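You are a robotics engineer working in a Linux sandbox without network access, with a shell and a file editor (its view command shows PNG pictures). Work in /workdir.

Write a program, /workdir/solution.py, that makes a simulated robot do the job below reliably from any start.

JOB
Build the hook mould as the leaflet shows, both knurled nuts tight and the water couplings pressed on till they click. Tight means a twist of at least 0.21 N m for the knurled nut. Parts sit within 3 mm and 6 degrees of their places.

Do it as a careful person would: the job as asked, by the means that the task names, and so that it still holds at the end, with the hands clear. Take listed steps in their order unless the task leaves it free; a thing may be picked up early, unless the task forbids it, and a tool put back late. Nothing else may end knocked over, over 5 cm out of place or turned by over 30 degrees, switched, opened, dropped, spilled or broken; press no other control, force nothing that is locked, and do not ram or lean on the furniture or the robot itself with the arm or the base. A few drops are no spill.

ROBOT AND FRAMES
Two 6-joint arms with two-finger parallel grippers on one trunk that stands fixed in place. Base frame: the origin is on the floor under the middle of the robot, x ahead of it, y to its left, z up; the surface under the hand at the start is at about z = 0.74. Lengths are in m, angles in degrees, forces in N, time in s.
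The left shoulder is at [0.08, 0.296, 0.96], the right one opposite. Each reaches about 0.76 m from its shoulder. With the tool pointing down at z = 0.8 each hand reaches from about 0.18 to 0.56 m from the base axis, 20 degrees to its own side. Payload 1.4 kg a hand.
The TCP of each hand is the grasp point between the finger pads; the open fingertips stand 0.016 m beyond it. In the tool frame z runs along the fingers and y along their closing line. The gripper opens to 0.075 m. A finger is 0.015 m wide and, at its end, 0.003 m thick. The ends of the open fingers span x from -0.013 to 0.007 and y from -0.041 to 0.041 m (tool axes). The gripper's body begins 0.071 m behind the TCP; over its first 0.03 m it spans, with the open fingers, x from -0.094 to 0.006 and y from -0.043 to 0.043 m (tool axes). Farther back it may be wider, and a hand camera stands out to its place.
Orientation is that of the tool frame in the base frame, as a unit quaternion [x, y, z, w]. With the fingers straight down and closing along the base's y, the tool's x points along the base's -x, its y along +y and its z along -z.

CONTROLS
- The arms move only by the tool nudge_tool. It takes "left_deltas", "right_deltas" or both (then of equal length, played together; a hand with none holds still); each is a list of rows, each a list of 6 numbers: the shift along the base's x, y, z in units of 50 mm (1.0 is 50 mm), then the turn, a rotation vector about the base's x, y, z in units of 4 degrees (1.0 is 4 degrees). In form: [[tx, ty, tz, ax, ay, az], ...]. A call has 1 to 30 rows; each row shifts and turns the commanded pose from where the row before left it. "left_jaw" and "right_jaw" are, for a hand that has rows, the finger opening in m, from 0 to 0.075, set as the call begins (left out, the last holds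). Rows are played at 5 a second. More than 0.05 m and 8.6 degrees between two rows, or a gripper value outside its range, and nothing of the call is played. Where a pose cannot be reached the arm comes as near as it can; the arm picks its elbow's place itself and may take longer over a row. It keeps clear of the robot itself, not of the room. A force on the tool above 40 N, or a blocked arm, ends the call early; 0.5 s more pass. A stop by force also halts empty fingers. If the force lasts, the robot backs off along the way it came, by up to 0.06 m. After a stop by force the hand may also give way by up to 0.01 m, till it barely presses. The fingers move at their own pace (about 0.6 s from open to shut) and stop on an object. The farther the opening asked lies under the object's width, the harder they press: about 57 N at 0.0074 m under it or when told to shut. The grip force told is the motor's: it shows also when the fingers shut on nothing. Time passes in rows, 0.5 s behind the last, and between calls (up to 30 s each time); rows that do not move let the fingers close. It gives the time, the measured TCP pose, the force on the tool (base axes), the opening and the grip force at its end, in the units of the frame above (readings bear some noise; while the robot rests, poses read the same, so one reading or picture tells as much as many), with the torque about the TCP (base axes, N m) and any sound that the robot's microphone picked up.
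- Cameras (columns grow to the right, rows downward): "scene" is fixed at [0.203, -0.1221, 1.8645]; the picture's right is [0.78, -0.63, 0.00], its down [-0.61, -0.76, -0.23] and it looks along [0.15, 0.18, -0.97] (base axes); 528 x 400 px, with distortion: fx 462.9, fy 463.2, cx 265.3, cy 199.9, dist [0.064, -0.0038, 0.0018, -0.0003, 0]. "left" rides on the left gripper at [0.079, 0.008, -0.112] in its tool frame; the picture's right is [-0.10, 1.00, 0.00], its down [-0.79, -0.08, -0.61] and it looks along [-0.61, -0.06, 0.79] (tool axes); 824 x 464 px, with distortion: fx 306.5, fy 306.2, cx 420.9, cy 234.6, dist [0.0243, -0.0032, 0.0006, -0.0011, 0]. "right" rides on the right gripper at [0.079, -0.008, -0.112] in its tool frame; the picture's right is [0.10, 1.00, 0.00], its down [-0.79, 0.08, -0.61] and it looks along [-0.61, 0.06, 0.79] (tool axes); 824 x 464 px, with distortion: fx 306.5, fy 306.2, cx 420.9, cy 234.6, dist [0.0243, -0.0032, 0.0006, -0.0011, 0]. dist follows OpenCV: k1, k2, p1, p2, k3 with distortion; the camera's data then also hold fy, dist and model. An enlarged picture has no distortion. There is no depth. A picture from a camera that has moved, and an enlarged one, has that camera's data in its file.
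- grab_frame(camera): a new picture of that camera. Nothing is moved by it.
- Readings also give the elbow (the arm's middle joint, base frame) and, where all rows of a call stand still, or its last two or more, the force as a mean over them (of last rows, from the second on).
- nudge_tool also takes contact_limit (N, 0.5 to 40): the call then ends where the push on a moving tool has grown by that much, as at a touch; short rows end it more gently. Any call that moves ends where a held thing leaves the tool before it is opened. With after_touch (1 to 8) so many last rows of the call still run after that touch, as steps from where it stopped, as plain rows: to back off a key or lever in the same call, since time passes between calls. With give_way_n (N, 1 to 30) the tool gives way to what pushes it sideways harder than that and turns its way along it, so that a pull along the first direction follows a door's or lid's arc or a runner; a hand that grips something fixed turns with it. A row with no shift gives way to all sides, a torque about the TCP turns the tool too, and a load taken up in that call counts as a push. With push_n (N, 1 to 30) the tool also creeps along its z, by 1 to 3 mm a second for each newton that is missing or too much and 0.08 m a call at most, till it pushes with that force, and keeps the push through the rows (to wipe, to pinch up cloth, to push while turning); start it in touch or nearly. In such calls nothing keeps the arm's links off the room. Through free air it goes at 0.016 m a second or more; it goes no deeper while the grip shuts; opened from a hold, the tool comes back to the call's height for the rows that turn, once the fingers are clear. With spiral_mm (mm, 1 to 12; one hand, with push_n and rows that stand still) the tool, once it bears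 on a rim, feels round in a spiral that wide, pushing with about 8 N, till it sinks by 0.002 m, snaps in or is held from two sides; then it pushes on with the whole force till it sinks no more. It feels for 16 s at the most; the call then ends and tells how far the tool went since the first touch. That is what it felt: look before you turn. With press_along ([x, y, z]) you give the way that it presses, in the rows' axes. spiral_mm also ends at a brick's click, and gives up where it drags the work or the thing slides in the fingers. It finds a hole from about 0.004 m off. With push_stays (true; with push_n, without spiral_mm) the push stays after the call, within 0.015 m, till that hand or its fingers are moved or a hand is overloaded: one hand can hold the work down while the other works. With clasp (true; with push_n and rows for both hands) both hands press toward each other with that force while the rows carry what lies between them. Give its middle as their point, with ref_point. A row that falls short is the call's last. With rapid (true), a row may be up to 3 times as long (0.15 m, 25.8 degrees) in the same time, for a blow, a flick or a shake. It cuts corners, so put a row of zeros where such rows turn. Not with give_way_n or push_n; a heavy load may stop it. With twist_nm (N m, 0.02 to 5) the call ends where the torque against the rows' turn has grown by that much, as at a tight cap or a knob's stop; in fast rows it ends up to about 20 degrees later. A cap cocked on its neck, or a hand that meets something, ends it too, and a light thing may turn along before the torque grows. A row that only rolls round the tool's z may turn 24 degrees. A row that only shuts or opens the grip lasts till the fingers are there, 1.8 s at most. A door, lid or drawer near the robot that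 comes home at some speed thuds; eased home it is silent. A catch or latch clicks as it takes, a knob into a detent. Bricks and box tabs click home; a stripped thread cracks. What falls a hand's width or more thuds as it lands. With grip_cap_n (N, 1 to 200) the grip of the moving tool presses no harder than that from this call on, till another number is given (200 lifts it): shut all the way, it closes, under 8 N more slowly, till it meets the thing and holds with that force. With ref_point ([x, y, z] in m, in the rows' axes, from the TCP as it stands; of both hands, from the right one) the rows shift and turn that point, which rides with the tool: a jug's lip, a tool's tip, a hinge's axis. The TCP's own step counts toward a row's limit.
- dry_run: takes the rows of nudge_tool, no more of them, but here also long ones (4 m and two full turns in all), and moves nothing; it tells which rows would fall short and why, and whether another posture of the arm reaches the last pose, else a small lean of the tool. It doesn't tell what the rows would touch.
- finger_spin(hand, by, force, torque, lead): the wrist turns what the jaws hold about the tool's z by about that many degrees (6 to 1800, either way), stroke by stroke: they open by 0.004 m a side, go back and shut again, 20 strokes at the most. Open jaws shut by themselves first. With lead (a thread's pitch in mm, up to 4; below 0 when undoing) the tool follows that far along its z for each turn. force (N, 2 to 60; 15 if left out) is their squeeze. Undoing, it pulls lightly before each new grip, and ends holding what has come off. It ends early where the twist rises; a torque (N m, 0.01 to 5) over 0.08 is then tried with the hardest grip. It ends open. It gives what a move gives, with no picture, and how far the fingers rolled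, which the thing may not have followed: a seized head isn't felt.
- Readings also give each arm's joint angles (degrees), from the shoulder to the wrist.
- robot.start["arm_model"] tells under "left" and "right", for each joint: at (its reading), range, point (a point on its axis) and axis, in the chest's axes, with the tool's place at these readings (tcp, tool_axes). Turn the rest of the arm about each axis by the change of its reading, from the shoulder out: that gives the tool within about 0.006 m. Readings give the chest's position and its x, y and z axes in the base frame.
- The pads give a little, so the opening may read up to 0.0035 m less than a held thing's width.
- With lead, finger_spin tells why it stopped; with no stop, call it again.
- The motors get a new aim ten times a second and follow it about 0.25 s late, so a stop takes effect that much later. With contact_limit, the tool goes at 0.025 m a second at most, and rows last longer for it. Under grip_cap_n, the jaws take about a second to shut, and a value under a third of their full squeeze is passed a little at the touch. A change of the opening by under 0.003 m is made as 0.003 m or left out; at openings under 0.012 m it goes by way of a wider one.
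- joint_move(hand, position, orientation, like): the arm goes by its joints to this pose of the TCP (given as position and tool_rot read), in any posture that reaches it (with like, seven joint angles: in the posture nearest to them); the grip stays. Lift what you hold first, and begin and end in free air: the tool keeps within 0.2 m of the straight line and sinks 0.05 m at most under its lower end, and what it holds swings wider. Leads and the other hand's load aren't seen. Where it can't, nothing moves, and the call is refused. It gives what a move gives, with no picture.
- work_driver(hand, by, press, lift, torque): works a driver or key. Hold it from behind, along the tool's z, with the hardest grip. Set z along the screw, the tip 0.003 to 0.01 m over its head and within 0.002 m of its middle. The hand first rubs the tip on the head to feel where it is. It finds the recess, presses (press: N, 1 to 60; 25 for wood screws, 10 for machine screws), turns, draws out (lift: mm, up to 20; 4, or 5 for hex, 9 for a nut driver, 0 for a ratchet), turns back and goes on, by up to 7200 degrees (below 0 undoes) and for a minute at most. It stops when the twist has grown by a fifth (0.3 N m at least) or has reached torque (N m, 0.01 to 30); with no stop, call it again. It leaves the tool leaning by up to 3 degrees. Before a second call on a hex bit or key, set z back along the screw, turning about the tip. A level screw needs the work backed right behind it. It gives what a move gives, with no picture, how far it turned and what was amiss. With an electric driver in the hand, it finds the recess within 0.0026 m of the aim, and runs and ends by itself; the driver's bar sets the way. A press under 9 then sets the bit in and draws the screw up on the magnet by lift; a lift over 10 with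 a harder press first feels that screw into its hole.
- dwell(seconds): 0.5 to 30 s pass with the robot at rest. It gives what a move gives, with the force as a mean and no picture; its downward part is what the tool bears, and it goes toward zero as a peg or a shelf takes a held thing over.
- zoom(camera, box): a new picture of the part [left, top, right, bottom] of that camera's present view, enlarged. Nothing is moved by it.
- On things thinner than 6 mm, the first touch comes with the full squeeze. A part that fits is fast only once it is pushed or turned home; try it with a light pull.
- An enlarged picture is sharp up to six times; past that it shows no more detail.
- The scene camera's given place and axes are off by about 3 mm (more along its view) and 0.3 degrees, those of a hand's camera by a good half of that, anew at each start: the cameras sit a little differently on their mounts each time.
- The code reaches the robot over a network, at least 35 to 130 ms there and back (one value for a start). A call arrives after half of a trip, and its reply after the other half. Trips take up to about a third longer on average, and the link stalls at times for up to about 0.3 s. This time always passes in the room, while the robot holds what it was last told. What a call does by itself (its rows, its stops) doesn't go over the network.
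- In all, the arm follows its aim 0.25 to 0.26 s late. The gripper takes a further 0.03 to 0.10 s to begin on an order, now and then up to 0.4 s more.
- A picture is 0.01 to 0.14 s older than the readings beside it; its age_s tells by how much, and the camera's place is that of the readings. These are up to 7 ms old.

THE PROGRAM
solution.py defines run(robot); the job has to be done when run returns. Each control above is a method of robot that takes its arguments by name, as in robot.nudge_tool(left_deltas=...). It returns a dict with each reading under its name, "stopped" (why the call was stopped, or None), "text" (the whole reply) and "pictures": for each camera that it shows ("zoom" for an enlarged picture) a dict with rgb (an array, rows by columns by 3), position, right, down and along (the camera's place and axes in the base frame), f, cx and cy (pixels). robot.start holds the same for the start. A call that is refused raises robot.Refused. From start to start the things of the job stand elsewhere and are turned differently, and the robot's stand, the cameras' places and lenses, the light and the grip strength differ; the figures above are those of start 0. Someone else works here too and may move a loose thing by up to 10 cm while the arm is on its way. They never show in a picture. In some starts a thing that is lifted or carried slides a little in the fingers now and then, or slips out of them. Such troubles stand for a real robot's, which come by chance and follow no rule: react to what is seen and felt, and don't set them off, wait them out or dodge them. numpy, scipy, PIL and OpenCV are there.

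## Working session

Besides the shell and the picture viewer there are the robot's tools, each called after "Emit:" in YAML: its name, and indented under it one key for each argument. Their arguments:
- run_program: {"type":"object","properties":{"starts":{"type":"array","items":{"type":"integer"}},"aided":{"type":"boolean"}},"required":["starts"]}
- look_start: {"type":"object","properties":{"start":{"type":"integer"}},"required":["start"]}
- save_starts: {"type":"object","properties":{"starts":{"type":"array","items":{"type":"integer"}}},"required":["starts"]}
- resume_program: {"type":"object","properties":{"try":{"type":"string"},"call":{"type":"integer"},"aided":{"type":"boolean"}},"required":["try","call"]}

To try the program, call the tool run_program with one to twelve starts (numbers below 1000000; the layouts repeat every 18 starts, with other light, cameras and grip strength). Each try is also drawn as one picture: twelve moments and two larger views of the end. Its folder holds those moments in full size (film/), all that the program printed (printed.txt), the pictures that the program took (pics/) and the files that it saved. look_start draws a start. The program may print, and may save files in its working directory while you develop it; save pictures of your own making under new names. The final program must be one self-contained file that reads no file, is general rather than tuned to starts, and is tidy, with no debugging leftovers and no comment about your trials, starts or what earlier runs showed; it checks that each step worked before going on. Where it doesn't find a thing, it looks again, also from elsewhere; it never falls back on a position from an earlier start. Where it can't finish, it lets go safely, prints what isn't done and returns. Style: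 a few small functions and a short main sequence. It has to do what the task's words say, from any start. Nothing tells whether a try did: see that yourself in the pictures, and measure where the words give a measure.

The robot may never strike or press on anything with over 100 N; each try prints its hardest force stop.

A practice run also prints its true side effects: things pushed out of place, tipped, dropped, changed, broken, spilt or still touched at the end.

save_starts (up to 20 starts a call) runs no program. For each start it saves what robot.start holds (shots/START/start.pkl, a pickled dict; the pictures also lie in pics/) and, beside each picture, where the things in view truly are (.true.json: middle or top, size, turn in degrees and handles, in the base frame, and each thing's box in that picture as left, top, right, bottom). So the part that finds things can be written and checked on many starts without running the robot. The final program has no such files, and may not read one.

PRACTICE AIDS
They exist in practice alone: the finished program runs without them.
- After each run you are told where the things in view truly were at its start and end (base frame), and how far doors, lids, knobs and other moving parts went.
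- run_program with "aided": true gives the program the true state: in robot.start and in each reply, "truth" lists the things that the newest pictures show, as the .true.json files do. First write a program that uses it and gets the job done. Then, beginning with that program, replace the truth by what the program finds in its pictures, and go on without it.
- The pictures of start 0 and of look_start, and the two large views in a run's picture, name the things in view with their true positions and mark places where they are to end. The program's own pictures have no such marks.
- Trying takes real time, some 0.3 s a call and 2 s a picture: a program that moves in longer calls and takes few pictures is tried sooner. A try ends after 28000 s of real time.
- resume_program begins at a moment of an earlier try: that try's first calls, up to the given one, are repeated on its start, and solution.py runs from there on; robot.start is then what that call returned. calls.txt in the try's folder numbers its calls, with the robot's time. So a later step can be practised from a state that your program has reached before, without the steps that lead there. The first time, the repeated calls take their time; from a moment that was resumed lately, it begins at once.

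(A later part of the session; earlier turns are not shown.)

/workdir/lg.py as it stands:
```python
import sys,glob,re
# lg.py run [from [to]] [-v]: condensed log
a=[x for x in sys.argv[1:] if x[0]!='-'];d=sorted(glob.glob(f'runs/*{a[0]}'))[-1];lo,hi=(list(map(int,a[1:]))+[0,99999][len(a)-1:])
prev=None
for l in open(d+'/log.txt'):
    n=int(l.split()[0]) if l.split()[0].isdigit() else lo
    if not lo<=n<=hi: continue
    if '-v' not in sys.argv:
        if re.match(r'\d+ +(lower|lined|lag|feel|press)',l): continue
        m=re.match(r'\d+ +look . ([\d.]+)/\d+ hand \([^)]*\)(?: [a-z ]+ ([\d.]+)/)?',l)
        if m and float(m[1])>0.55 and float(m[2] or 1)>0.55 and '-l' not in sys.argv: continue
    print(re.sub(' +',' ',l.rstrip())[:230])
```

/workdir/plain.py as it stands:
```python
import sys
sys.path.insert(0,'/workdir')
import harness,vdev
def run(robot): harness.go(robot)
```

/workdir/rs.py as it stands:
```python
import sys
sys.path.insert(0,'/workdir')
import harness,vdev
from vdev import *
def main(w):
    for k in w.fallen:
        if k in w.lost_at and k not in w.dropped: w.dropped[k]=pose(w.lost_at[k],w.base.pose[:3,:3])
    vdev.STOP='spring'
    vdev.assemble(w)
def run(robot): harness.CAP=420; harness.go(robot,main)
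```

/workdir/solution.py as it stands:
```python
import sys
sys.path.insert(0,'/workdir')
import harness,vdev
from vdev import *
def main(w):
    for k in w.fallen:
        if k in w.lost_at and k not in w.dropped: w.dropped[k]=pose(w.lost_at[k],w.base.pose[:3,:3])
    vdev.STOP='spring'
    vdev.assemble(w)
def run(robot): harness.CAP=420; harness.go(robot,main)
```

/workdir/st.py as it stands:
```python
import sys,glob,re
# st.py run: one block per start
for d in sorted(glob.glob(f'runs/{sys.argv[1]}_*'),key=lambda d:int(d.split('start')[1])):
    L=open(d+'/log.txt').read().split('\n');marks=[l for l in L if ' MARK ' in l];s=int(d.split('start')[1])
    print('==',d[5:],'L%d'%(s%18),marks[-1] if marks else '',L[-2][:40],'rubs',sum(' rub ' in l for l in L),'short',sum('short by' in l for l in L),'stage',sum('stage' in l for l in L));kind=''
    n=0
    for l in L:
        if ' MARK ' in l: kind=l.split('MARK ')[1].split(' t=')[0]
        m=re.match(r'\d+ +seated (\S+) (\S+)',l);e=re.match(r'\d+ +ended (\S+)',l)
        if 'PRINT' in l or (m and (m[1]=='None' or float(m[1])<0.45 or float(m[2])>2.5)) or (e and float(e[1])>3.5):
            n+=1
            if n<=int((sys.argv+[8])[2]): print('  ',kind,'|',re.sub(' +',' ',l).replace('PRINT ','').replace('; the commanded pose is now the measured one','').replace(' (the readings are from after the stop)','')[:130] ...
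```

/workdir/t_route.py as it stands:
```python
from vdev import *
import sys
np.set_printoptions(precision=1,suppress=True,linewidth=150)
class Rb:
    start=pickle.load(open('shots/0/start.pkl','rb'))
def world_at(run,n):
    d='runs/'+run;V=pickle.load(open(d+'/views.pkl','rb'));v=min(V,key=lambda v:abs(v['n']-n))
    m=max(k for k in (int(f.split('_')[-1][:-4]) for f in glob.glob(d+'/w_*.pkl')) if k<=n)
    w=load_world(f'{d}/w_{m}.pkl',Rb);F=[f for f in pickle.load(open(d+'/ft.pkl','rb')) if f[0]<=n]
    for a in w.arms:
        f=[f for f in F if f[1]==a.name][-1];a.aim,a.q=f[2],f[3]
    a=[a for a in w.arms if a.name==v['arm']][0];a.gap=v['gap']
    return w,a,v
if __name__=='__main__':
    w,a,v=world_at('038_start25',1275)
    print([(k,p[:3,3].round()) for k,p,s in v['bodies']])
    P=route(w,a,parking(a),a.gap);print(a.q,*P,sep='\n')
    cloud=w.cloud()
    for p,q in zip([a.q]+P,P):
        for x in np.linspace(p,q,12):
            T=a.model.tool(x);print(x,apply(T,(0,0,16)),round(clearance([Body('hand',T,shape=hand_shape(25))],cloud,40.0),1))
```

```bash
cd /workdir; python lg.py 043_start207 -l | head -90
```

```text
200 resume runs/041_start207/w_200.pkl
200 MARK ejector plate t=0 cpu=1
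203 look r 0.61/970 hand (0.6 -1.4 -0.7 0.3 0.0 0.2)
203 PLAN right ejector plate (456.7 -2.1) cost 19.85 w 53 tilt 21 to (339.7 77.0) stage 0>0 tilt 20
205 look r 0.64/845 hand (0.5 -1.7 0.7 0.1 0.1 -0.0) ejector plate 0.72/224 true(-0.2 0.2 -0.1 -0.6 -0.6) spring:0.44
208 astray 0.49 0.56 (-1.3 1.9 0.1 -0.3 0.7 -0.2)
208 astray 0.49 0.56 (-0.9 2.1 0.8 -0.1 0.1 -0.3)
208 look r 0.64/864 hand (-0.8 2.0 0.9 -0.1 0.1 -0.2) ejector plate 0.73/250 true(-0.2 0.1 0.1 -0.6 -0.6) spring:0.43
214 astray 0.54 0.55 (-0.3 -0.0 -0.9 0.2 0.0 -0.4)
214 astray 0.54 0.54 (-0.4 -0.1 -0.9 0.1 0.1 -0.4)
214 look r 0.63/766 hand (-0.4 -0.1 -1.0 0.0 0.0 -0.3) ejector plate 0.71/253 true(0.4 0.2 -0.5 -0.6 -0.4) bush:0.44
218 look r 0.66/1152 hand (-0.5 -1.4 2.2 0.1 0.8 0.4) ejector plate 0.70/267 true(0.9 0.1 -0.4 0.2 0.1)
227 look r 0.66/1185 hand (1.1 -0.1 1.9 -0.0 0.6 0.2) ejector plate 0.70/252 true(0.4 0.1 -0.5 -0.5 0.0) spring:0.42
227 MARK ejector plate t=308 cpu=6
227 PLAN right ejector plate (340.5 77.5) cost 0.86 w 50 tilt 10 to (449.2 -17.2) tilt 10
229 look r 0.68/842 hand (0.8 -0.2 -0.3 0.2 0.1 0.1) ejector plate 0.75/161 true(1.0 1.1 -0.5 -0.4 0.0) spring:0.41
231 look r 0.66/690 hand (0.2 -0.0 0.7 0.0 0.0 0.0) ejector plate 0.76/187 true(0.8 1.0 -0.5 -0.4 0.0) insert:0.33 runner bar:0.34 spring:0.43
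238 look r 0.62/630 hand (0.3 -0.2 -0.3 -0.0 -0.0 0.2) ejector plate 0.68/206 true(0.9 0.6 -0.5 -0.2 0.0) runner bar:0.05 spring:0.43
242 look r 0.65/808 hand (-1.2 0.1 -1.4 0.1 0.1 -0.2) ejector plate 0.69/205 true(-0.2 0.6 -0.3 -0.4 0.3) coupling:0.31
245 look r 0.60/700 hand (-0.3 0.5 -0.4 -0.1 0.1 0.0) ejector plate 0.69/205 true(0.1 0.6 -1.1 0.0 0.2) bush:0.38 pocket plate:0.41
250 look r 0.58/724 hand (-0.1 -0.5 0.6 0.0 -0.0 -0.0) ejector plate 0.64/203 true(-0.3 0.6 -0.5 -0.1 0.5) pocket plate:0.40
259 rub 0.80 1.53 22.00
269 ended 2.80
274 look r 0.65/1036 hand (-1.0 0.2 -0.6 -0.1 -0.0 0.1) ejector plate 0.69/145 true(0.2 -0.1 -0.5 0.0 -0.8)
274 seated 0.69 0.41 (0.0 -0.2 -0.0 -0.8 0.1 -0.0)
274 MARK spring t=367 cpu=8
274 rss 158
274 END cpu 7.79
```

```bash
cd /workdir && cp plain.py solution.py; python st.py 041 0; python st.py 040 0 2>/dev/null; python st.py 038 0; du -sh runs; df -h /workdir | tail -1
```

```text
== 041_start202 L4 788 MARK runner bar t=1278 cpu=139 810 END cpu 142.37 rubs 31 short 0 stage 9
== 041_start204 L6 338 MARK ejector plate t=624 cpu=57 352 END cpu 60.40 rubs 28 short 0 stage 4
== 041_start206 L8 1057 MARK coupling t=1679 cpu=169 1099 END cpu 173.31 rubs 7 short 0 stage 10
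== 041_start207 L9 824 MARK ejector plate t=2028 cpu=240 902 END cpu 265.21 rubs 0 short 0 stage 2
== 041_start209 L11 1183 MARK coupling t=1857 cpu=171 1233 END cpu 178.06 rubs 24 short 0 stage 8
== 041_start210 L12 1157 MARK coupling t=1759 cpu=158 1193 END cpu 160.90 rubs 11 short 0 stage 6
== 041_start211 L13 1485 MARK bush t=2549 cpu=243 1549 END cpu 264.28 rubs 14 short 0 stage 11
== 041_start212 L14 1125 MARK coupling t=1767 cpu=154 1196 END cpu 161.80 rubs 24 short 0 stage 5
== 041_start213 L15 1596 MARK coupling t=2946 cpu=317 1635 END cpu 323.06 rubs 11 short 0 stage 11
== 041_start214 L16 754 MARK ejector plate t=1820 cpu=183 828 END cpu 200.36 rubs 1 short 0 stage 1
== 041_start215 L17 1099 MARK bush t=2032 cpu=182 1124 END cpu 194.72 rubs 26 short 0 stage 8
== 041_start216 L0 1416 MARK coupling t=2197 cpu=167 1457 END cpu 170.02 rubs 39 short 0 stage 6
== 040_start198 L0 43 MARK spacer t=70 cpu=12 76 END cpu 14.26 rubs 0 short 0 stage 0
== 038_start19 L1 490 MARK spring t=723 cpu=53 492 END cpu 53.85 rubs 57 short 2 stage 1
== 038_start20 L2 3534 MARK coupling t=5206 cpu=267 3542 END cpu 268.98 rubs 119 short 1 stage 3
== 038_start21 L3 1315 MARK coupling t=2108 cpu=147 1352 END cpu 150.93 rubs 42 short 0 stage 6
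== 038_start23 L5 1161 MARK coupling t=1794 cpu=125 1163 END cpu 126.73 rubs 33 short 0 stage 5
== 038_start25 L7 1225 MARK coupling t=1939 cpu=160 1277 END cpu 163.88 rubs 18 short 0 stage 10
== 038_start28 L10 762 MARK ejector plate t=1566 cpu=165 840 END cpu 182.52 rubs 1 short 0 stage 0
5.2G	runs
/dev/vda        252G  6.9G   75G   9% /
```

Emit:
run_program:
  starts: [235,236,237,238,239,240,241,243,244,247,250,251]
  aided: true

```text
start 235: the program ran to its end; ended at 2846 s after 1751 calls; force stops 0; side effects: none; picture: runs/044_start235/film.png
truly, at the start (base frame, m): mould base middle [0.439, -0.015, 0.789], turned -95.0 degrees; spacer block middle [0.4, 0.449, 0.755], turned -134.0 degrees; return spring middle [0.412, 0.286, 0.75], turned -44.0 degrees; spacer block middle [0.439, -0.194, 0.755], turned 106.0 degrees; return spring middle [0.677, -0.195, 0.75], turned 56.0 degrees; ejector plate middle [0.55, 0.011, 0.767], turned 92.0 degrees; pocket plate middle [0.633, 0.108, 0.748], turned 92.0 degrees; cavity insert middle [0.72, 0.298, 0.748], turned 53.0 degrees; cavity insert middle [0.547, 0.162, 0.748], turned 167.0 degrees; cavity insert middle [0.325, 0.07, 0.748], turned -134.0 degrees; cavity insert middle [0.403, -0.33, 0.748], turned -70.0 degrees; runner bar middle [0.662, -0.092, 0.748], turned -29.0 degrees; cover plate middle [0.569, -0.216, 0.751], turned -88.0 degrees; sprue bush middle [0.287, -0.17, 0.755], turned 112.0 degrees; locating ring middle [0.322, -0.352, 0.745], turned 91.0 degrees; knurled nut middle [0.655, 0.338, 0.747], turned -168.0 degrees
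truly, at the end (base frame, m): mould base middle [0.438, -0.015, 0.789], turned -95.0 degrees; spacer block middle [0.447, 0.09, 0.771], turned -95.0 degrees; spacer block middle [0.43, -0.121, 0.771], turned 86.0 degrees; ejector plate middle [0.438, -0.015, 0.783], turned -95.0 degrees; pocket plate middle [0.438, -0.015, 0.794], turned 85.0 degrees; cavity insert middle [0.443, 0.053, 0.804], turned 85.0 degrees; cover plate middle [0.439, -0.015, 0.823], turned -95.0 degrees; sprue bush middle [0.439, -0.014, 0.827], turned 167.0 degrees; locating ring middle [0.439, -0.015, 0.829], turned 82.0 degrees; knurled nut middle [0.43, -0.121, 0.831], turned 83.0 degrees; water coupling middle [0.286, 0.378, 0.749], turned -178.0 degrees; knurled nut middle [0.447, 0.091, 0.831], turned 82.0 degrees; water coupling middle [0.462, 0.259, 0.749], turned 179.0 degrees; leaflet middle [0.817, -0.002, 0.873], turned -89.0 degrees
136 stopped in row 5 (left hand): the held thing left the tool; the commanded pose is now the measured one
207 the spring is no longer there
339 the spring has not gone right down
440 the spring is not where it was
445 the spring is not where it was
450 the spring is not where it was
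539 the spring is not where it was
586 the spring is not where it was
591 the spring is not where it was
597 the spring is not where it was
602 the spring is not where it was
607 the spring is not where it was
932 the insert is not where it was
1030 the runner bar is no longer there
1048 the runner bar is no longer there
1058 the runner bar is no longer there
1092 the runner bar is no longer there
1128 the runner bar is not where it was
1190 the cover plate is not where it was
1207 stopped in row 1 (right hand): the held thing left the tool; the commanded pose is now the measured one
1265 stopped in row 1 (right hand): the held thing left the tool; the commanded pose is now the measured one
1271 the nut is not where it was
1626 stopped in row 1 (right hand): the held thing left the tool; the commanded pose is now the measured one

start 236: the program ran to its end; ended at 1471 s after 958 calls; force stops 0; side effects: none; picture: runs/044_start236/film.png
truly, at the start (base frame, m): mould base middle [0.494, -0.086, 0.789], turned -92.0 degrees; spacer block middle [0.441, 0.172, 0.755], turned 136.0 degrees; return spring middle [0.38, 0.16, 0.75], turned 101.0 degrees; spacer block middle [0.481, -0.282, 0.755], turned -169.0 degrees; return spring middle [0.268, -0.12, 0.75], turned 162.0 degrees; ejector plate middle [0.611, -0.041, 0.767], turned -70.0 degrees; pocket plate middle [0.544, 0.192, 0.748], turned -94.0 degrees; cavity insert middle [0.349, 0.215, 0.748], turned 140.0 degrees; cavity insert middle [0.393, 0.023, 0.748], turned 107.0 degrees; cavity insert middle [0.393, -0.387, 0.748], turned -82.0 degrees; cavity insert middle [0.321, -0.387, 0.748], turned 16.0 degrees; runner bar middle [0.413, -0.294, 0.748], turned 110.0 degrees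; cover plate middle [0.611, -0.372, 0.751], turned 177.0 degrees; sprue bush middle [0.323, 0.135, 0.755], turned -86.0 degrees; locating ring middle [0.605, -0.482, 0.745], turned -89.0 degrees; knurled nut middle [0.6, 0.385, 0.747], turned 159.0 degrees
truly, at the end (base frame, m): mould base middle [0.494, -0.086, 0.789], turned -92.0 degrees; spacer block middle [0.497, 0.02, 0.771], turned 88.0 degrees; spacer block middle [0.49, -0.193, 0.771], turned -91.0 degrees; ejector plate middle [0.493, -0.086, 0.783], turned -92.0 degrees; pocket plate middle [0.494, -0.086, 0.794], turned -92.0 degrees; cavity insert middle [0.317, 0.257, 0.758], turned 100.0 degrees; cavity insert middle [0.495, -0.057, 0.804], turned 88.0 degrees; cavity insert middle [0.493, -0.115, 0.804], turned -92.0 degrees; cavity insert middle [0.492, -0.156, 0.804], turned -92.0 degrees; runner bar middle [0.413, -0.294, 0.748], turned 110.0 degrees; cover plate middle [0.611, -0.372, 0.751], turned 177.0 degrees; sprue bush middle [0.323, 0.135, 0.755], turned -86.0 degrees; locating ring middle [0.605, -0.482, 0.745], turned -89.0 degrees; knurled nut middle [0.6, 0.385, 0.747], turned 159.0 degrees; water coupling middle [0.52, 0.419, 0.749], turned -92.0 degrees; knurled nut middle [0.497, -0.502, 0.747], turned 65.0 degrees
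81 the spacer is not where it was
456 stopped in row 4 (left hand): the held thing left the tool; the commanded pose is now the measured one
531 the insert is not where it was
538 the insert is not where it was
567 the insert is not where it was
574 the insert is not where it was
579 the insert is not where it was
584 the insert is not where it was
591 the insert is not where it was
596 the insert is not where it was
601 the insert is not where it was
630 the insert is not where it was
661 the insert is not where it was
668 the insert is not where it was
695 the insert is not where it was
703 the insert is not where it was
709 the insert is not where it was
714 the insert is not where it was
719 the insert is not where it was
724 the insert is not where it was
753 the insert is not where it was
760 the insert is not where it was
790 the insert is not where it was
797 the insert is not where it was
802 the insert is not where it was
829 the insert is not where it was
836 the insert is not where it was
868 the insert is not where it was
875 the insert is not where it was
907 the insert is not where it was
916 the insert is not where it was
925 the insert is not where it was
953 the insert is not where it was
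958 Not done: the insert, the runner bar, the cover plate, the nut, the bush, the ring, the coupling

start 237: the program ran to its end; ended at 1855 s after 1220 calls; force stops 0; side effects: none; picture: runs/044_start237/film.png
truly, at the start (base frame, m): mould base middle [0.346, -0.063, 0.789], turned -93.0 degrees; spacer block middle [0.378, 0.405, 0.755], turned -50.0 degrees; return spring middle [0.226, -0.025, 0.75], turned -40.0 degrees; spacer block middle [0.316, -0.241, 0.755], turned -109.0 degrees; return spring middle [0.198, -0.141, 0.75], turned -174.0 degrees; ejector plate middle [0.484, -0.079, 0.767], turned -86.0 degrees; pocket plate middle [0.461, 0.182, 0.748], turned -90.0 degrees; cavity insert middle [0.219, 0.074, 0.748], turned 150.0 degrees; cavity insert middle [0.335, 0.155, 0.748], turned 140.0 degrees; cavity insert middle [0.198, -0.204, 0.748], turned 162.0 degrees; cavity insert middle [0.355, -0.415, 0.748], turned -79.0 degrees; runner bar middle [0.39, 0.145, 0.748], turned -170.0 degrees; cover plate middle [0.496, -0.317, 0.751], turned -99.0 degrees; sprue bush middle [0.548, -0.083, 0.755], turned 26.0 degrees; locating ring middle [0.394, -0.334, 0.745], turned -133.0 degrees; knurled nut middle [0.554, 0.189, 0.747], turned 167.0 degrees
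truly, at the end (base frame, m): mould base middle [0.346, -0.063, 0.789], turned -93.0 degrees; spacer block middle [0.353, 0.043, 0.771], turned -94.0 degrees; spacer block middle [0.34, -0.168, 0.771], turned -93.0 degrees; ejector plate middle [0.347, -0.063, 0.783], turned -93.0 degrees; pocket plate middle [0.347, -0.063, 0.794], turned -93.0 degrees; cover plate middle [0.347, -0.062, 0.823], turned -93.0 degrees; sprue bush middle [0.347, -0.063, 0.828], turned -32.0 degrees; locating ring middle [0.347, -0.063, 0.829], turned -46.0 degrees; knurled nut middle [0.353, 0.043, 0.831], turned -178.0 degrees; water coupling middle [0.343, -0.12, 0.84], turned -117.0 degrees; knurled nut middle [0.34, -0.169, 0.831], turned -48.0 degrees; water coupling middle [0.35, -0.005, 0.84], turned 44.0 degrees
487 the insert is not where it was
1131 the coupling is not where it was
1159 stopped in row 2 (left hand): the arm was blocked; the commanded pose is now the measured one
1220 The mould is built.

start 238: the program ran to its end; ended at 2128 s after 1340 calls; force stops 0; side effects: none; picture: runs/044_start238/film.png
truly, at the start (base frame, m): mould base middle [0.504, 0.11, 0.789], turned -91.0 degrees; spacer block middle [0.614, 0.18, 0.755], turned -12.0 degrees; return spring middle [0.427, 0.17, 0.75], turned -106.0 degrees; spacer block middle [0.56, -0.09, 0.755], turned -44.0 degrees; return spring middle [0.461, -0.057, 0.75], turned 102.0 degrees; ejector plate middle [0.646, 0.031, 0.767], turned 96.0 degrees; pocket plate middle [0.617, 0.498, 0.748], turned -175.0 degrees; cavity insert middle [0.361, 0.228, 0.748], turned 119.0 degrees; cavity insert middle [0.349, 0.439, 0.748], turned 90.0 degrees; cavity insert middle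 [0.389, -0.017, 0.748], turned -154.0 degrees; cavity insert middle [0.373, 0.158, 0.748], turned 2.0 degrees; runner bar middle [0.463, 0.364, 0.748], turned -55.0 degrees; cover plate middle [0.632, -0.218, 0.751], turned 163.0 degrees; sprue bush middle [0.438, -0.228, 0.755], turned -176.0 degrees; locating ring middle [0.447, -0.168, 0.745], turned -31.0 degrees; knurled nut middle [0.321, 0.058, 0.747], turned -88.0 degrees
truly, at the end (base frame, m): mould base middle [0.504, 0.109, 0.789], turned -91.0 degrees; spacer block middle [0.506, 0.215, 0.771], turned -91.0 degrees; spacer block middle [0.502, 0.003, 0.771], turned -91.0 degrees; ejector plate middle [0.504, 0.109, 0.783], turned 89.0 degrees; pocket plate middle [0.504, 0.109, 0.794], turned 89.0 degrees; cavity insert middle [0.506, 0.178, 0.804], turned 89.0 degrees; cavity insert middle [0.502, 0.04, 0.804], turned -91.0 degrees; cavity insert middle [0.503, 0.08, 0.804], turned -92.0 degrees; runner bar middle [0.504, 0.109, 0.804], turned -91.0 degrees; cover plate middle [0.504, 0.109, 0.823], turned 89.0 degrees; sprue bush middle [0.504, 0.11, 0.829], turned 4.0 degrees; locating ring middle [0.504, 0.11, 0.829], turned -121.0 degrees; knurled nut middle [0.506, 0.215, 0.831], turned -152.0 degrees; water coupling middle [0.505, 0.167, 0.84], turned 29.0 degrees; knurled nut middle [0.501, 0.003, 0.831], turned -101.0 degrees; water coupling middle [0.502, 0.052, 0.84], turned 22.0 degrees
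84 the spacer is not where it was
1083 the coupling is not where it was
1122 the fingers do not get round the coupling
1135 the fingers do not get round the coupling
1251 the coupling is not where it was
1340 The mould is built.

start 239: the program ran to its end; ended at 1936 s after 1214 calls; force stops 0; side effects: none; picture: runs/044_start239/film.png
truly, at the start (base frame, m): mould base middle [0.344, 0.041, 0.789], turned -82.0 degrees; spacer block middle [0.21, 0.303, 0.755], turned 100.0 degrees; return spring middle [0.226, 0.238, 0.75], turned -128.0 degrees; spacer block middle [0.474, -0.043, 0.755], turned -65.0 degrees; return spring middle [0.245, -0.397, 0.75], turned 147.0 degrees; ejector plate middle [0.481, 0.097, 0.767], turned -94.0 degrees; pocket plate middle [0.378, 0.475, 0.748], turned -93.0 degrees; cavity insert middle [0.235, 0.421, 0.748], turned 7.0 degrees; cavity insert middle [0.452, 0.253, 0.748], turned 92.0 degrees; cavity insert middle [0.195, -0.092, 0.748], turned -119.0 degrees; cavity insert middle [0.341, -0.247, 0.748], turned -103.0 degrees; runner bar middle [0.342, 0.242, 0.748], turned -151.0 degrees; cover plate middle [0.512, -0.303, 0.751], turned -123.0 degrees; sprue bush middle [0.413, -0.138, 0.755], turned 96.0 degrees; locating ring middle [0.222, -0.242, 0.745], turned 65.0 degrees; knurled nut middle [0.498, 0.331, 0.747], turned 36.0 degrees
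truly, at the end (base frame, m): mould base middle [0.344, 0.041, 0.789], turned -82.0 degrees; spacer block middle [0.33, 0.146, 0.771], turned -82.0 degrees; spacer block middle [0.357, -0.065, 0.771], turned -82.0 degrees; ejector plate middle [0.344, 0.041, 0.783], turned -83.0 degrees; pocket plate middle [0.343, 0.041, 0.794], turned 98.0 degrees; cover plate middle [0.343, 0.041, 0.823], turned -83.0 degrees; sprue bush middle [0.343, 0.041, 0.827], turned 82.0 degrees; locating ring middle [0.343, 0.042, 0.829], turned 35.0 degrees; knurled nut middle [0.33, 0.146, 0.831], turned 157.0 degrees; water coupling middle [0.351, -0.016, 0.84], turned 114.0 degrees; knurled nut middle [0.357, -0.064, 0.831], turned -89.0 degrees; water coupling middle [0.336, 0.099, 0.84], turned 40.0 degrees
418 stopped in row 3 (left hand): the held thing left the tool; the commanded pose is now the measured one
1013 the ring has not gone right down
1214 The mould is built.

start 240: the program ran to its end; ended at 1800 s after 1168 calls; force stops 0; side effects: none; picture: runs/044_start240/film.png
truly, at the start (base frame, m): mould base middle [0.475, 0.045, 0.789], turned -96.0 degrees; spacer block middle [0.344, 0.226, 0.755], turned -13.0 degrees; return spring middle [0.391, 0.177, 0.75], turned 94.0 degrees; spacer block middle [0.573, -0.144, 0.755], turned 163.0 degrees; return spring middle [0.387, -0.101, 0.75], turned -176.0 degrees; ejector plate middle [0.593, 0.008, 0.767], turned -95.0 degrees; pocket plate middle [0.606, 0.312, 0.748], turned 101.0 degrees; cavity insert middle [0.282, 0.36, 0.748], turned -115.0 degrees; cavity insert middle [0.497, 0.401, 0.748], turned -65.0 degrees; cavity insert middle [0.33, -0.077, 0.748], turned 29.0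 degrees; cavity insert middle [0.467, -0.248, 0.748], turned -34.0 degrees; runner bar middle [0.28, 0.288, 0.748], turned 10.0 degrees; cover plate middle [0.643, -0.252, 0.751], turned -16.0 degrees; sprue bush middle [0.325, -0.219, 0.755], turned -105.0 degrees; locating ring middle [0.327, -0.312, 0.745], turned -91.0 degrees; knurled nut middle [0.483, 0.289, 0.747], turned 21.0 degrees
truly, at the end (base frame, m): mould base middle [0.475, 0.046, 0.789], turned -96.0 degrees; spacer block middle [0.487, 0.151, 0.771], turned 84.0 degrees; spacer block middle [0.463, -0.06, 0.771], turned -96.0 degrees; ejector plate middle [0.475, 0.046, 0.783], turned 84.0 degrees; pocket plate middle [0.475, 0.045, 0.794], turned 84.0 degrees; cavity insert middle [0.478, 0.074, 0.804], turned 83.0 degrees; cavity insert middle [0.483, 0.114, 0.804], turned 84.0 degrees; cavity insert middle [0.472, 0.017, 0.804], turned -96.0 degrees; cavity insert middle [0.468, -0.023, 0.804], turned -96.0 degrees; runner bar middle [0.475, 0.045, 0.804], turned 84.0 degrees; cover plate middle [0.475, 0.046, 0.823], turned 84.0 degrees; sprue bush middle [0.475, 0.046, 0.827], turned -168.0 degrees; locating ring middle [0.475, 0.046, 0.829], turned -109.0 degrees; knurled nut middle [0.487, 0.151, 0.831], turned -65.0 degrees; water coupling middle [0.481, 0.104, 0.84], turned -144.0 degrees; knurled nut middle [0.463, -0.06, 0.831], turned 89.0 degrees
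116 the ejector plate is not where it was
125 the ejector plate is not where it was
398 the insert is not where it was
1168 The mould is built.

start 241: the program ran to its end; ended at 141 s after 69 calls; force stops 0; side effects: none; picture: runs/044_start241/film.png
truly, at the start (base frame, m): mould base middle [0.447, 0.008, 0.789], turned -97.0 degrees; spacer block middle [0.298, 0.403, 0.755], turned 41.0 degrees; return spring middle [0.617, 0.189, 0.75], turned -67.0 degrees; spacer block middle [0.449, -0.183, 0.755], turned -154.0 degrees; return spring middle [0.337, -0.296, 0.75], turned -68.0 degrees; ejector plate middle [0.519, 0.257, 0.767], turned 87.0 degrees; pocket plate middle [0.466, 0.499, 0.748], turned -171.0 degrees; cavity insert middle [0.376, 0.236, 0.748], turned -39.0 degrees; cavity insert middle [0.352, 0.08, 0.748], turned 91.0 degrees; cavity insert middle [0.293, -0.088, 0.748], turned -113.0 degrees; cavity insert middle [0.546, 0.063, 0.748], turned 5.0 degrees; runner bar middle [0.636, -0.094, 0.748], turned -99.0 degrees; cover plate middle [0.613, -0.252, 0.751], turned -82.0 degrees; sprue bush middle [0.291, -0.233, 0.755], turned 30.0 degrees; locating ring middle [0.366, -0.428, 0.745], turned 50.0 degrees; knurled nut middle [0.632, 0.413, 0.747], turned 31.0 degrees
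truly, at the end (base frame, m): mould base middle [0.447, 0.008, 0.789], turned -97.0 degrees; spacer block middle [0.298, 0.403, 0.755], turned 41.0 degrees; return spring middle [0.617, 0.189, 0.75], turned -67.0 degrees; spacer block middle [0.449, -0.183, 0.755], turned -154.0 degrees; return spring middle [0.337, -0.296, 0.75], turned -68.0 degrees; ejector plate middle [0.519, 0.257, 0.767], turned 87.0 degrees; pocket plate middle [0.466, 0.499, 0.748], turned -171.0 degrees; cavity insert middle [0.376, 0.236, 0.748], turned -39.0 degrees; cavity insert middle [0.352, 0.08, 0.748], turned 91.0 degrees; cavity insert middle [0.293, -0.088, 0.748], turned -113.0 degrees; cavity insert middle [0.546, 0.063, 0.748], turned 5.0 degrees; runner bar middle [0.636, -0.094, 0.748], turned -99.0 degrees; cover plate middle [0.613, -0.252, 0.751], turned -82.0 degrees; sprue bush middle [0.291, -0.233, 0.755], turned 30.0 degrees; locating ring middle [0.366, -0.428, 0.745], turned 50.0 degrees; knurled nut middle [0.632, 0.413, 0.747], turned 31.0 degrees
69 Not done: everything, as the mould base was not found

start 243: the program ran to its end; ended at 120 s after 69 calls; force stops 0; side effects: none; picture: runs/044_start243/film.png
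truly, at the start (base frame, m): mould base middle [0.442, -0.017, 0.789], turned 93.0 degrees; spacer block middle [0.327, 0.164, 0.755], turned 51.0 degrees; return spring middle [0.601, 0.009, 0.75], turned 42.0 degrees; spacer block middle [0.255, -0.355, 0.755], turned -64.0 degrees; return spring middle [0.359, -0.133, 0.75], turned 180.0 degrees; ejector plate middle [0.53, -0.01, 0.767], turned -89.0 degrees; pocket plate middle [0.594, 0.246, 0.748], turned -1.0 degrees; cavity insert middle [0.242, 0.285, 0.748], turned -167.0 degrees; cavity insert middle [0.572, 0.134, 0.748], turned 18.0 degrees; cavity insert middle [0.329, -0.277, 0.748], turned 151.0 degrees; cavity insert middle [0.588, -0.154, 0.748], turned -170.0 degrees; runner bar middle [0.304, 0.273, 0.748], turned -167.0 degrees; cover plate middle [0.513, -0.341, 0.751], turned -106.0 degrees; sprue bush middle [0.228, 0.133, 0.755], turned -2.0 degrees; locating ring middle [0.333, -0.459, 0.745], turned 173.0 degrees; knurled nut middle [0.425, 0.167, 0.747], turned -120.0 degrees
truly, at the end (base frame, m): mould base middle [0.442, -0.017, 0.789], turned 93.0 degrees; spacer block middle [0.327, 0.164, 0.755], turned 51.0 degrees; return spring middle [0.601, 0.009, 0.75], turned 42.0 degrees; spacer block middle [0.255, -0.355, 0.755], turned -64.0 degrees; return spring middle [0.359, -0.133, 0.75], turned 180.0 degrees; ejector plate middle [0.53, -0.01, 0.767], turned -89.0 degrees; pocket plate middle [0.594, 0.246, 0.748], turned -1.0 degrees; cavity insert middle [0.242, 0.285, 0.748], turned -167.0 degrees; cavity insert middle [0.572, 0.134, 0.748], turned 18.0 degrees; cavity insert middle [0.329, -0.277, 0.748], turned 151.0 degrees; cavity insert middle [0.588, -0.154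, 0.748], turned -170.0 degrees; runner bar middle [0.304, 0.273, 0.748], turned -167.0 degrees; cover plate middle [0.513, -0.341, 0.751], turned -106.0 degrees; sprue bush middle [0.228, 0.133, 0.755], turned -2.0 degrees; locating ring middle [0.333, -0.459, 0.745], turned 173.0 degrees; knurled nut middle [0.425, 0.167, 0.747], turned -120.0 degrees
69 Not done: everything, as the mould base was not found

start 244: the program ran to its end; ended at 2196 s after 1340 calls; force stops 0; side effects: none; picture: runs/044_start244/film.png
truly, at the start (base frame, m): mould base middle [0.513, -0.039, 0.789], turned -87.0 degrees; spacer block middle [0.409, 0.226, 0.755], turned -177.0 degrees; return spring middle [0.428, 0.106, 0.75], turned -174.0 degrees; spacer block middle [0.621, -0.402, 0.755], turned 88.0 degrees; return spring middle [0.686, 0.0, 0.75], turned -7.0 degrees; ejector plate middle [0.626, -0.09, 0.767], turned -92.0 degrees; pocket plate middle [0.628, 0.254, 0.748], turned -106.0 degrees; cavity insert middle [0.349, 0.028, 0.748], turned 71.0 degrees; cavity insert middle [0.516, 0.15, 0.748], turned -14.0 degrees; cavity insert middle [0.383, -0.271, 0.748], turned -49.0 degrees; cavity insert middle [0.502, -0.435, 0.748], turned -109.0 degrees; runner bar middle [0.339, 0.192, 0.748], turned -13.0 degrees; cover plate middle [0.395, -0.471, 0.751], turned 88.0 degrees; sprue bush middle [0.409, 0.039, 0.755], turned -5.0 degrees; locating ring middle [0.575, -0.475, 0.745], turned -167.0 degrees; knurled nut middle [0.526, 0.381, 0.747], turned 140.0 degrees
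truly, at the end (base frame, m): mould base middle [0.513, -0.038, 0.789], turned -87.0 degrees; spacer block middle [0.508, 0.068, 0.771], turned -87.0 degrees; spacer block middle [0.518, -0.144, 0.771], turned 93.0 degrees; ejector plate middle [0.512, -0.038, 0.783], turned -88.0 degrees; pocket plate middle [0.512, -0.038, 0.794], turned -87.0 degrees; cavity insert middle [0.509, 0.031, 0.804], turned 93.0 degrees; cavity insert middle [0.511, -0.009, 0.804], turned 93.0 degrees; cavity insert middle [0.516, -0.107, 0.804], turned -88.0 degrees; cavity insert middle [0.514, -0.067, 0.804], turned -88.0 degrees; runner bar middle [0.512, -0.038, 0.804], turned 92.0 degrees; cover plate middle [0.513, -0.038, 0.823], turned 93.0 degrees; sprue bush middle [0.513, -0.038, 0.829], turned 46.0 degrees; locating ring middle [0.513, -0.038, 0.829], turned -122.0 degrees; knurled nut middle [0.508, 0.068, 0.831], turned 58.0 degrees; water coupling middle [0.515, -0.096, 0.84], turned -99.0 degrees; knurled nut middle [0.517, -0.144, 0.831], turned 97.0 degrees
538 stopped in row 1 (left hand): the held thing left the tool; the commanded pose is now the measured one
584 stopped in row 1 (left hand): the held thing left the tool; the commanded pose is now the measured one
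826 stopped in row 5 (left hand): the held thing left the tool; the commanded pose is now the measured one
1215 the coupling is not where it was
1340 The mould is built.

start 247: the program ran to its end; ended at 1881 s after 1171 calls; force stops 0; side effects: none; picture: runs/044_start247/film.png
truly, at the start (base frame, m): mould base middle [0.459, 0.04, 0.789], turned -101.0 degrees; spacer block middle [0.371, 0.231, 0.755], turned 83.0 degrees; return spring middle [0.669, 0.505, 0.75], turned 133.0 degrees; spacer block middle [0.53, -0.182, 0.755], turned 49.0 degrees; return spring middle [0.668, -0.265, 0.75], turned 19.0 degrees; ejector plate middle [0.584, -0.008, 0.767], turned -86.0 degrees; pocket plate middle [0.604, 0.352, 0.748], turned -89.0 degrees; cavity insert middle [0.305, 0.071, 0.748], turned -52.0 degrees; cavity insert middle [0.495, 0.245, 0.748], turned -73.0 degrees; cavity insert middle [0.355, -0.077, 0.748], turned 8.0 degrees; cavity insert middle [0.398, -0.204, 0.748], turned -71.0 degrees; runner bar middle [0.535, 0.325, 0.748], turned 19.0 degrees; cover plate middle [0.546, -0.362, 0.751], turned 95.0 degrees; sprue bush middle [0.346, 0.133, 0.755], turned 166.0 degrees; locating ring middle [0.412, -0.35, 0.745], turned -173.0 degrees; knurled nut middle [0.335, 0.474, 0.747], turned 45.0 degrees
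truly, at the end (base frame, m): mould base middle [0.459, 0.039, 0.789], turned -101.0 degrees; spacer block middle [0.479, 0.144, 0.771], turned 80.0 degrees; spacer block middle [0.44, -0.065, 0.771], turned 80.0 degrees; ejector plate middle [0.46, 0.039, 0.783], turned -101.0 degrees; pocket plate middle [0.46, 0.039, 0.794], turned -100.0 degrees; cavity insert middle [0.447, -0.029, 0.804], turned -101.0 degrees; cavity insert middle [0.472, 0.107, 0.804], turned 80.0 degrees; cavity insert middle [0.465, 0.067, 0.804], turned 79.0 degrees; cavity insert middle [0.455, 0.01, 0.804], turned -100.0 degrees; runner bar middle [0.46, 0.039, 0.804], turned -100.0 degrees; cover plate middle [0.459, 0.04, 0.823], turned -101.0 degrees; sprue bush middle [0.459, 0.04, 0.827], turned 123.0 degrees; locating ring middle [0.459, 0.04, 0.829], turned 168.0 degrees; knurled nut middle [0.479, 0.144, 0.831], turned -172.0 degrees; water coupling middle [0.47, 0.097, 0.84], turned 144.0 degrees; knurled nut middle [0.44, -0.065, 0.831], turned -3.0 degrees
1171 The mould is built.

start 250: the program ran to its end; ended at 732 s after 299 calls; force stops 0; side effects: none; picture: runs/044_start250/film.png
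truly, at the start (base frame, m): mould base middle [0.46, -0.01, 0.789], turned -90.0 degrees; spacer block middle [0.402, 0.222, 0.755], turned -98.0 degrees; return spring middle [0.502, 0.364, 0.75], turned 91.0 degrees; spacer block middle [0.281, 0.107, 0.755], turned -11.0 degrees; return spring middle [0.425, -0.351, 0.75], turned -89.0 degrees; ejector plate middle [0.584, 0.099, 0.767], turned 77.0 degrees; pocket plate middle [0.6, 0.263, 0.748], turned -175.0 degrees; cavity insert middle [0.373, 0.335, 0.748], turned -15.0 degrees; cavity insert middle [0.36, 0.05, 0.748], turned 176.0 degrees; cavity insert middle [0.372, -0.174, 0.748], turned 25.0 degrees; cavity insert middle [0.59, -0.118, 0.748], turned -114.0 degrees; runner bar middle [0.296, -0.147, 0.748], turned -109.0 degrees; cover plate middle [0.552, -0.367, 0.751], turned -91.0 degrees; sprue bush middle [0.293, 0.017, 0.755], turned -85.0 degrees; locating ring middle [0.465, -0.442, 0.745], turned 41.0 degrees; knurled nut middle [0.458, 0.422, 0.747], turned -163.0 degrees
truly, at the end (base frame, m): mould base middle [0.46, -0.009, 0.789], turned -90.0 degrees; spacer block middle [0.46, 0.097, 0.771], turned -90.0 degrees; return spring middle [0.502, 0.364, 0.75], turned 91.0 degrees; spacer block middle [0.46, -0.115, 0.771], turned -90.0 degrees; return spring middle [0.425, -0.351, 0.75], turned -89.0 degrees; ejector plate middle [0.572, 0.034, 0.767], turned 77.0 degrees; pocket plate middle [0.6, 0.263, 0.748], turned -175.0 degrees; cavity insert middle [0.373, 0.335, 0.748], turned -15.0 degrees; cavity insert middle [0.36, 0.05, 0.748], turned 176.0 degrees; cavity insert middle [0.372, -0.174, 0.748], turned 25.0 degrees; cavity insert middle [0.59, -0.118, 0.748], turned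 -114.0 degrees; runner bar middle [0.296, -0.147, 0.748], turned -109.0 degrees; cover plate middle [0.552, -0.367, 0.751], turned -91.0 degrees; sprue bush middle [0.293, 0.017, 0.755], turned -85.0 degrees; locating ring middle [0.465, -0.442, 0.745], turned 41.0 degrees; knurled nut middle [0.458, 0.422, 0.747], turned -163.0 degrees
115 the ejector plate is not where it was
124 the ejector plate is not where it was
132 the ejector plate is not where it was
138 the ejector plate is not where it was
147 the ejector plate is not where it was
154 the ejector plate is not where it was
163 the ejector plate is not where it was
172 the ejector plate is not where it was
181 the ejector plate is not where it was
190 the ejector plate is not where it was
199 the ejector plate is not where it was
208 the ejector plate is not where it was
217 the ejector plate is not where it was
226 the ejector plate is not where it was
233 the ejector plate is not where it was
242 the ejector plate is not where it was
251 the ejector plate is not where it was
260 the ejector plate is not where it was
267 the ejector plate is not where it was
276 the ejector plate is not where it was
285 the ejector plate is not where it was
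294 the ejector plate is not where it was
299 Not done: the ejector plate, the spring, the pocket plate, the insert, the runner bar, the cover plate, the nut, the bush, the ring, the coupling

start 251: the program ran to its end; ended at 1979 s after 1230 calls; force stops 1, the hardest at 60 N; side effects: none; picture: runs/044_start251/film.png
truly, at the start (base frame, m): mould base middle [0.367, -0.079, 0.789], turned -89.0 degrees; spacer block middle [0.34, 0.193, 0.755], turned 28.0 degrees; return spring middle [0.309, 0.364, 0.75], turned -14.0 degrees; spacer block middle [0.337, -0.413, 0.755], turned 57.0 degrees; return spring middle [0.493, -0.226, 0.75], turned -97.0 degrees; ejector plate middle [0.466, -0.092, 0.767], turned -88.0 degrees; pocket plate middle [0.437, 0.195, 0.748], turned -100.0 degrees; cavity insert middle [0.528, 0.203, 0.748], turned 1.0 degrees; cavity insert middle [0.241, 0.117, 0.748], turned 86.0 degrees; cavity insert middle [0.188, -0.433, 0.748], turned 34.0 degrees; cavity insert middle [0.493, -0.272, 0.748], turned 93.0 degrees; runner bar middle [0.544, -0.141, 0.748], turned -171.0 degrees; cover plate middle [0.549, -0.359, 0.751], turned 10.0 degrees; sprue bush middle [0.263, -0.26, 0.755], turned 64.0 degrees; locating ring middle [0.215, -0.347, 0.745], turned -19.0 degrees; water coupling middle [0.259, 0.176, 0.749], turned -57.0 degrees
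truly, at the end (base frame, m): mould base middle [0.367, -0.079, 0.789], turned -89.0 degrees; spacer block middle [0.365, 0.027, 0.771], turned 91.0 degrees; spacer block middle [0.369, -0.185, 0.771], turned 92.0 degrees; ejector plate middle [0.366, -0.079, 0.783], turned -89.0 degrees; pocket plate middle [0.367, -0.079, 0.794], turned -89.0 degrees; cavity insert middle [0.367, -0.108, 0.804], turned -88.0 degrees; cavity insert middle [0.366, -0.05, 0.804], turned 91.0 degrees; cavity insert middle [0.368, -0.148, 0.804], turned -89.0 degrees; cavity insert middle [0.366, -0.01, 0.804], turned 91.0 degrees; cover plate middle [0.367, -0.079, 0.823], turned 91.0 degrees; sprue bush middle [0.367, -0.079, 0.83], turned 95.0 degrees; locating ring middle [0.367, -0.079, 0.829], turned 89.0 degrees; knurled nut middle [0.364, 0.027, 0.831], turned 53.0 degrees; water coupling middle [0.368, -0.137, 0.84], turned -87.0 degrees; knurled nut middle [0.369, -0.185, 0.831], turned -68.0 degrees; water coupling middle [0.366, -0.02, 0.842], turned 17.0 degrees
416 the insert is not where it was
939 the bush has not gone right down
1139 the fingers do not get round the coupling
1144 stopped in row 29 (right hand): the force on the tool passed its limit at 60 N (the readings are from after the stop); the commanded pose is now the measured one
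1230 The mould is built.
```

```bash
cd /workdir; python st.py 044 7
```

```text
== 044_start235 L1 1739 MARK coupling t=2815 cpu=284 1751 END cpu 298.42 rubs 18 short 0 stage 18
   ejector plate | 136 stopped in row 5 (left hand): the held thing left the tool
   spring | 207 the spring is no longer there
   spring | 227 held up (0.1 -3.0 4.9 -3.5 0.2 0.1) (-0.2 0.5 0.1 -0.3 -0.1 0.1) 6.51 -10.41
   spring | 232 held up (-0.0 2.3 3.3 -7.6 0.9 0.4) (0.1 2.2 -1.2 1.1 -0.1 -0.0) 21.95 -3.88
   spring | 238 held up (0.2 2.6 4.7 -7.1 1.6 0.4) (0.1 0.1 2.5 -1.4 0.3 0.1) 2.87 6.76
   spring | 260 ended 17.62
   spring | 291 ended 7.58
== 044_start236 L2 951 MARK insert t=1454 cpu=226 958 END cpu 229.48 rubs 21 short 0 stage 43
   spacer | 81 the spacer is not where it was
   pocket plate | 330 ended 7.38
   pocket plate | 355 ended 3.57
   insert | 456 stopped in row 4 (left hand): the held thing left the tool
   insert | 531 the insert is not where it was
   insert | 538 the insert is not where it was
   insert | 567 the insert is not where it was
== 044_start237 L3 1186 MARK coupling t=1809 cpu=174 1220 END cpu 178.81 rubs 23 short 0 stage 9
   insert | 487 the insert is not where it was
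   nut | 649 ended 7.98
   nut | 685 ended 10.20
   bush | 960 ended 12.26
   coupling | 1131 the coupling is not where it was
   coupling | 1159 stopped in row 2 (left hand): the arm was blocked
   coupling | 1220 The mould is built.
== 044_start238 L4 1301 MARK coupling t=2072 cpu=212 1340 END cpu 215.76 rubs 20 short 0 stage 14
   spacer | 84 the spacer is not where it was
   nut | 638 ended 9.68
   nut | 668 ended 7.60
   coupling | 1083 the coupling is not where it was
   coupling | 1121 held up (0.7 4.1 0.1 -3.3 0.1 0.5) (0.4 -0.2 -0.0 0.3 0.2 0.4) 1.74 3.07
   coupling | 1122 the fingers do not get round the coupling
   coupling | 1134 held up (-0.5 4.5 0.6 -2.2 -0.0 0.3) (0.3 -0.3 0.0 -0.2 0.2 -0.1) 3.95 6.42
== 044_start239 L5 1173 MARK coupling t=1880 cpu=151 1214 END cpu 154.54 rubs 26 short 0 stage 7
   insert | 418 stopped in row 3 (left hand): the held thing left the tool
   nut | 599 ended 9.53
   nut | 627 ended 8.71
   ring | 961 ended 5.65
   ring | 987 ended 4.71
   ring | 1004 ended 3.58
   ring | 1008 seated 0.77 6.23 (-0.3 -0.2 1.9 8.5 -2.2 0.2)
== 044_start240 L6 1135 MARK coupling t=1745 cpu=145 1168 END cpu 148.15 rubs 10 short 0 stage 7
   ejector plate | 116 the ejector plate is not where it was
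   ejector plate | 125 the ejector plate is not where it was
   spring | 232 ended 4.88
   pocket plate | 288 held up (0.1 0.8 -1.5 1.3 0.0 0.1) (-0.3 -2.1 3.0 -1.7 -0.1 -0.2) 0.91 0.05
   insert | 398 the insert is not where it was
   nut | 656 ended 8.35
   nut | 690 ended 8.05
== 044_start241 L7  69 END cpu 43.78 rubs 0 short 0 stage 0
    | 69 Not done: everything, as the mould base was not found
== 044_start243 L9  69 END cpu 15.54 rubs 0 short 0 stage 0
    | 69 Not done: everything, as the mould base was not found
== 044_start244 L10 1295 MARK coupling t=2126 cpu=206 1340 END cpu 214.42 rubs 25 short 0 stage 9
   insert | 538 stopped in row 1 (left hand): the held thing left the tool
   runner bar | 584 stopped in row 1 (left hand): the held thing left the tool
   nut | 810 ended 7.27
   nut | 826 stopped in row 5 (left hand): the held thing left the tool
   nut | 868 ended 7.65
   coupling | 1215 the coupling is not where it was
   coupling | 1340 The mould is built.
== 044_start247 L13 1138 MARK coupling t=1825 cpu=144 1171 END cpu 149.17 rubs 45 short 0 stage 5
   spring | 216 ended 18.62
   nut | 684 ended 7.45
   nut | 721 ended 9.82
   coupling | 1171 The mould is built.
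== 044_start250 L16 288 MARK ejector plate t=695 cpu=71 299 END cpu 74.17 rubs 0 short 0 stage 22
   ejector plate | 115 the ejector plate is not where it was
   ejector plate | 124 the ejector plate is not where it was
   ejector plate | 132 the ejector plate is not where it was
   ejector plate | 138 the ejector plate is not where it was
   ejector plate | 147 the ejector plate is not where it was
   ejector plate | 154 the ejector plate is not where it was
   ejector plate | 163 the ejector plate is not where it was
== 044_start251 L17 1197 MARK coupling t=1921 cpu=167 1230 END cpu 172.41 rubs 40 short 0 stage 8
   insert | 416 the insert is not where it was
   nut | 558 ended 7.98
   nut | 607 ended 8.49
   bush | 881 ended 4.67
   bush | 907 ended 4.94
   bush | 931 ended 5.03
   bush | 935 seated 0.53 4.65 (0.2 -0.3 4.3 1.7 -0.1 0.0)
```

```bash
cd /workdir
ls runs/044_start241/pics | head -80 | tr '\n' ' '; cat crop.py; cat mont.py; cat sh.py; python lg.py 044_start241 -v | head -20
```

```text
000_left.json 000_left.png 000_right.json 000_right.png 000_scene.json 000_scene.png 005_left.json 005_left.png 007_left.json 007_left.png 009_left.json 009_left.png 012_left.json 012_left.png 014_left.json 014_left.png 016_left.json 016_left.png 021_right.json 021_right.png 023_right.json 023_right.png 025_right.json 025_right.png 028_right.json 028_right.png 030_right.json 030_right.png 032_right.json 032_right.png 037_right.json 037_right.png 039_right.json 039_right.png 041_right.json 041_right.png 044_right.json 044_right.png 046_right.json 046_right.png 048_right.json 048_right.png 053_right.json 053_right.png 055_right.json 055_right.png 057_right.json 057_right.png 060_right.json 060_right.png 062_right.json 062_right.png 064_right.json 064_right.png 069_right.json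 069_right.png 071_right.json 071_right.png 073_right.json 073_right.png 076_right.json 076_right.png 078_right.json 078_right.png 080_right.json 080_right.png import sys
from vdev import *
from t_route import Rb
def view_at(run,n):
    d=sorted(glob.glob(f'/workdir/runs/*{run}'))[-1];V=pickle.load(open(d+'/views.pkl','rb'));v=min(V,key=lambda v:abs(v['n']-n))
    return make_view(d,v)
def make_view(d,v):
    a=fake_arm(v['arm']);a.q,a.gap,a.mount=v['q'],v['gap'],v['mount']
    view=View(load(d+'/'+v['file'][:-4]),a);view.hand.pose=v['hand'];view.n=v['n']
    view.bodies=[Body(k,T,min(STANCES[k],key=lambda s:np.abs(s-st).max())) for k,T,st in v['bodies']]
    return view
def crop(view,p,bodies=None,r=45,size=300):
    u=view.project(np.array(p,float)[None])[0];im=draw(view,bodies,[view.hand],4) if bodies else cv2.resize(view.rgb[...,::-1],None,fx=4,fy=4,interpolation=cv2.INTER_CUBIC)
    im=cv2.getRectSubPix(im,(8*r,8*r),tuple(4*u));im=cv2.resize(im,(size,size));cv2.putText(im,str(view.n),(4,20),0,0.7,(0,255,255),2);return im
if __name__=='__main__':
    ims=[]
    for a in sys.argv[1:]:
        run,n,x,y=a.split(',');v=view_at(run,int(n));ims.append(crop(v,(float(x),float(y),748)))
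    mont(ims,'/workdir/tmp/z.png',5,300)
import cv2,numpy as np,sys
def mont(files,out,cols=3,w=528):
    ims=[]
    for f in files:
        im=cv2.imread(f) if isinstance(f,str) else f
        if im.shape[1]!=w: im=cv2.resize(im,(w,int(round(im.shape[0]*w/im.shape[1]))),interpolation=cv2.INTER_AREA)
        if isinstance(f,str): cv2.putText(im,f.split('/')[-1][:-4],(3,12),0,0.4,(0,255,255),1)
        ims.append(im)
    h=max(i.shape[0] for i in ims)
    ims=[np.pad(i,((0,h-i.shape[0]),(0,0),(0,0))) for i in ims]
    while len(ims)%cols: ims.append(np.zeros_like(ims[0]))
    cv2.imwrite(out,np.vstack([np.hstack(ims[i:i+cols]) for i in range(0,len(ims),cols)]))
if __name__=='__main__':
    mont(sys.argv[4:],sys.argv[1],int(sys.argv[2]),int(sys.argv[3]))
import sys,glob,pickle,cv2
from mont import mont
# sh.py run n1 n2 .. [-r raw] [-f full] : overlays of the looks nearest to these calls
a=[x for x in sys.argv[1:] if x[0]!='-'];d=sorted(glob.glob(f'runs/*{a[0]}'))[-1];V=pickle.load(open(d+'/views.pkl','rb'));ims=[]
for n in a[1:]:
    v=min(V,key=lambda v:abs(v['n']-int(n.rstrip('r'))))
    im=cv2.resize(cv2.imread(d+'/'+v['file']),None,fx=2,fy=2,interpolation=cv2.INTER_CUBIC) if n[-1]=='r' or '-r' in sys.argv else cv2.imread(f"{d}/ov/{v['n']:04d}.jpg")
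    im=im if '-f' in sys.argv else im[120:680,440:1240].copy();cv2.putText(im,str(v['n']),(8,28),0,1,(0,255,255),2);ims.append(im)
mont(ims,'tmp/z.png',2 if len(ims)<5 else 3,750 if len(ims)<5 else 560)
15 look l 0.74/208 hand (-11.4 -5.3 -0.8 -1.3 2.8 0.0)
15 look l 0.75/1034 hand (-0.6 4.0 -0.1 -0.4 0.3 -0.2)
15 look l 0.77/1189 hand (-2.5 -0.2 -0.1 0.6 -0.0 -0.2) coupling:0.28
15 look l 0.75/1171 hand (0.4 0.1 -1.0 -0.1 0.0 0.2)
15 look l 0.76/539 hand (-1.9 0.7 -0.5 -0.1 0.1 0.0)
15 look l 0.79/472 hand (0.5 -0.8 -0.6 -0.0 0.1 -0.1)
69 PRINT Not done: everything, as the mould base was not found
69 rss 208
69 END cpu 43.78
```

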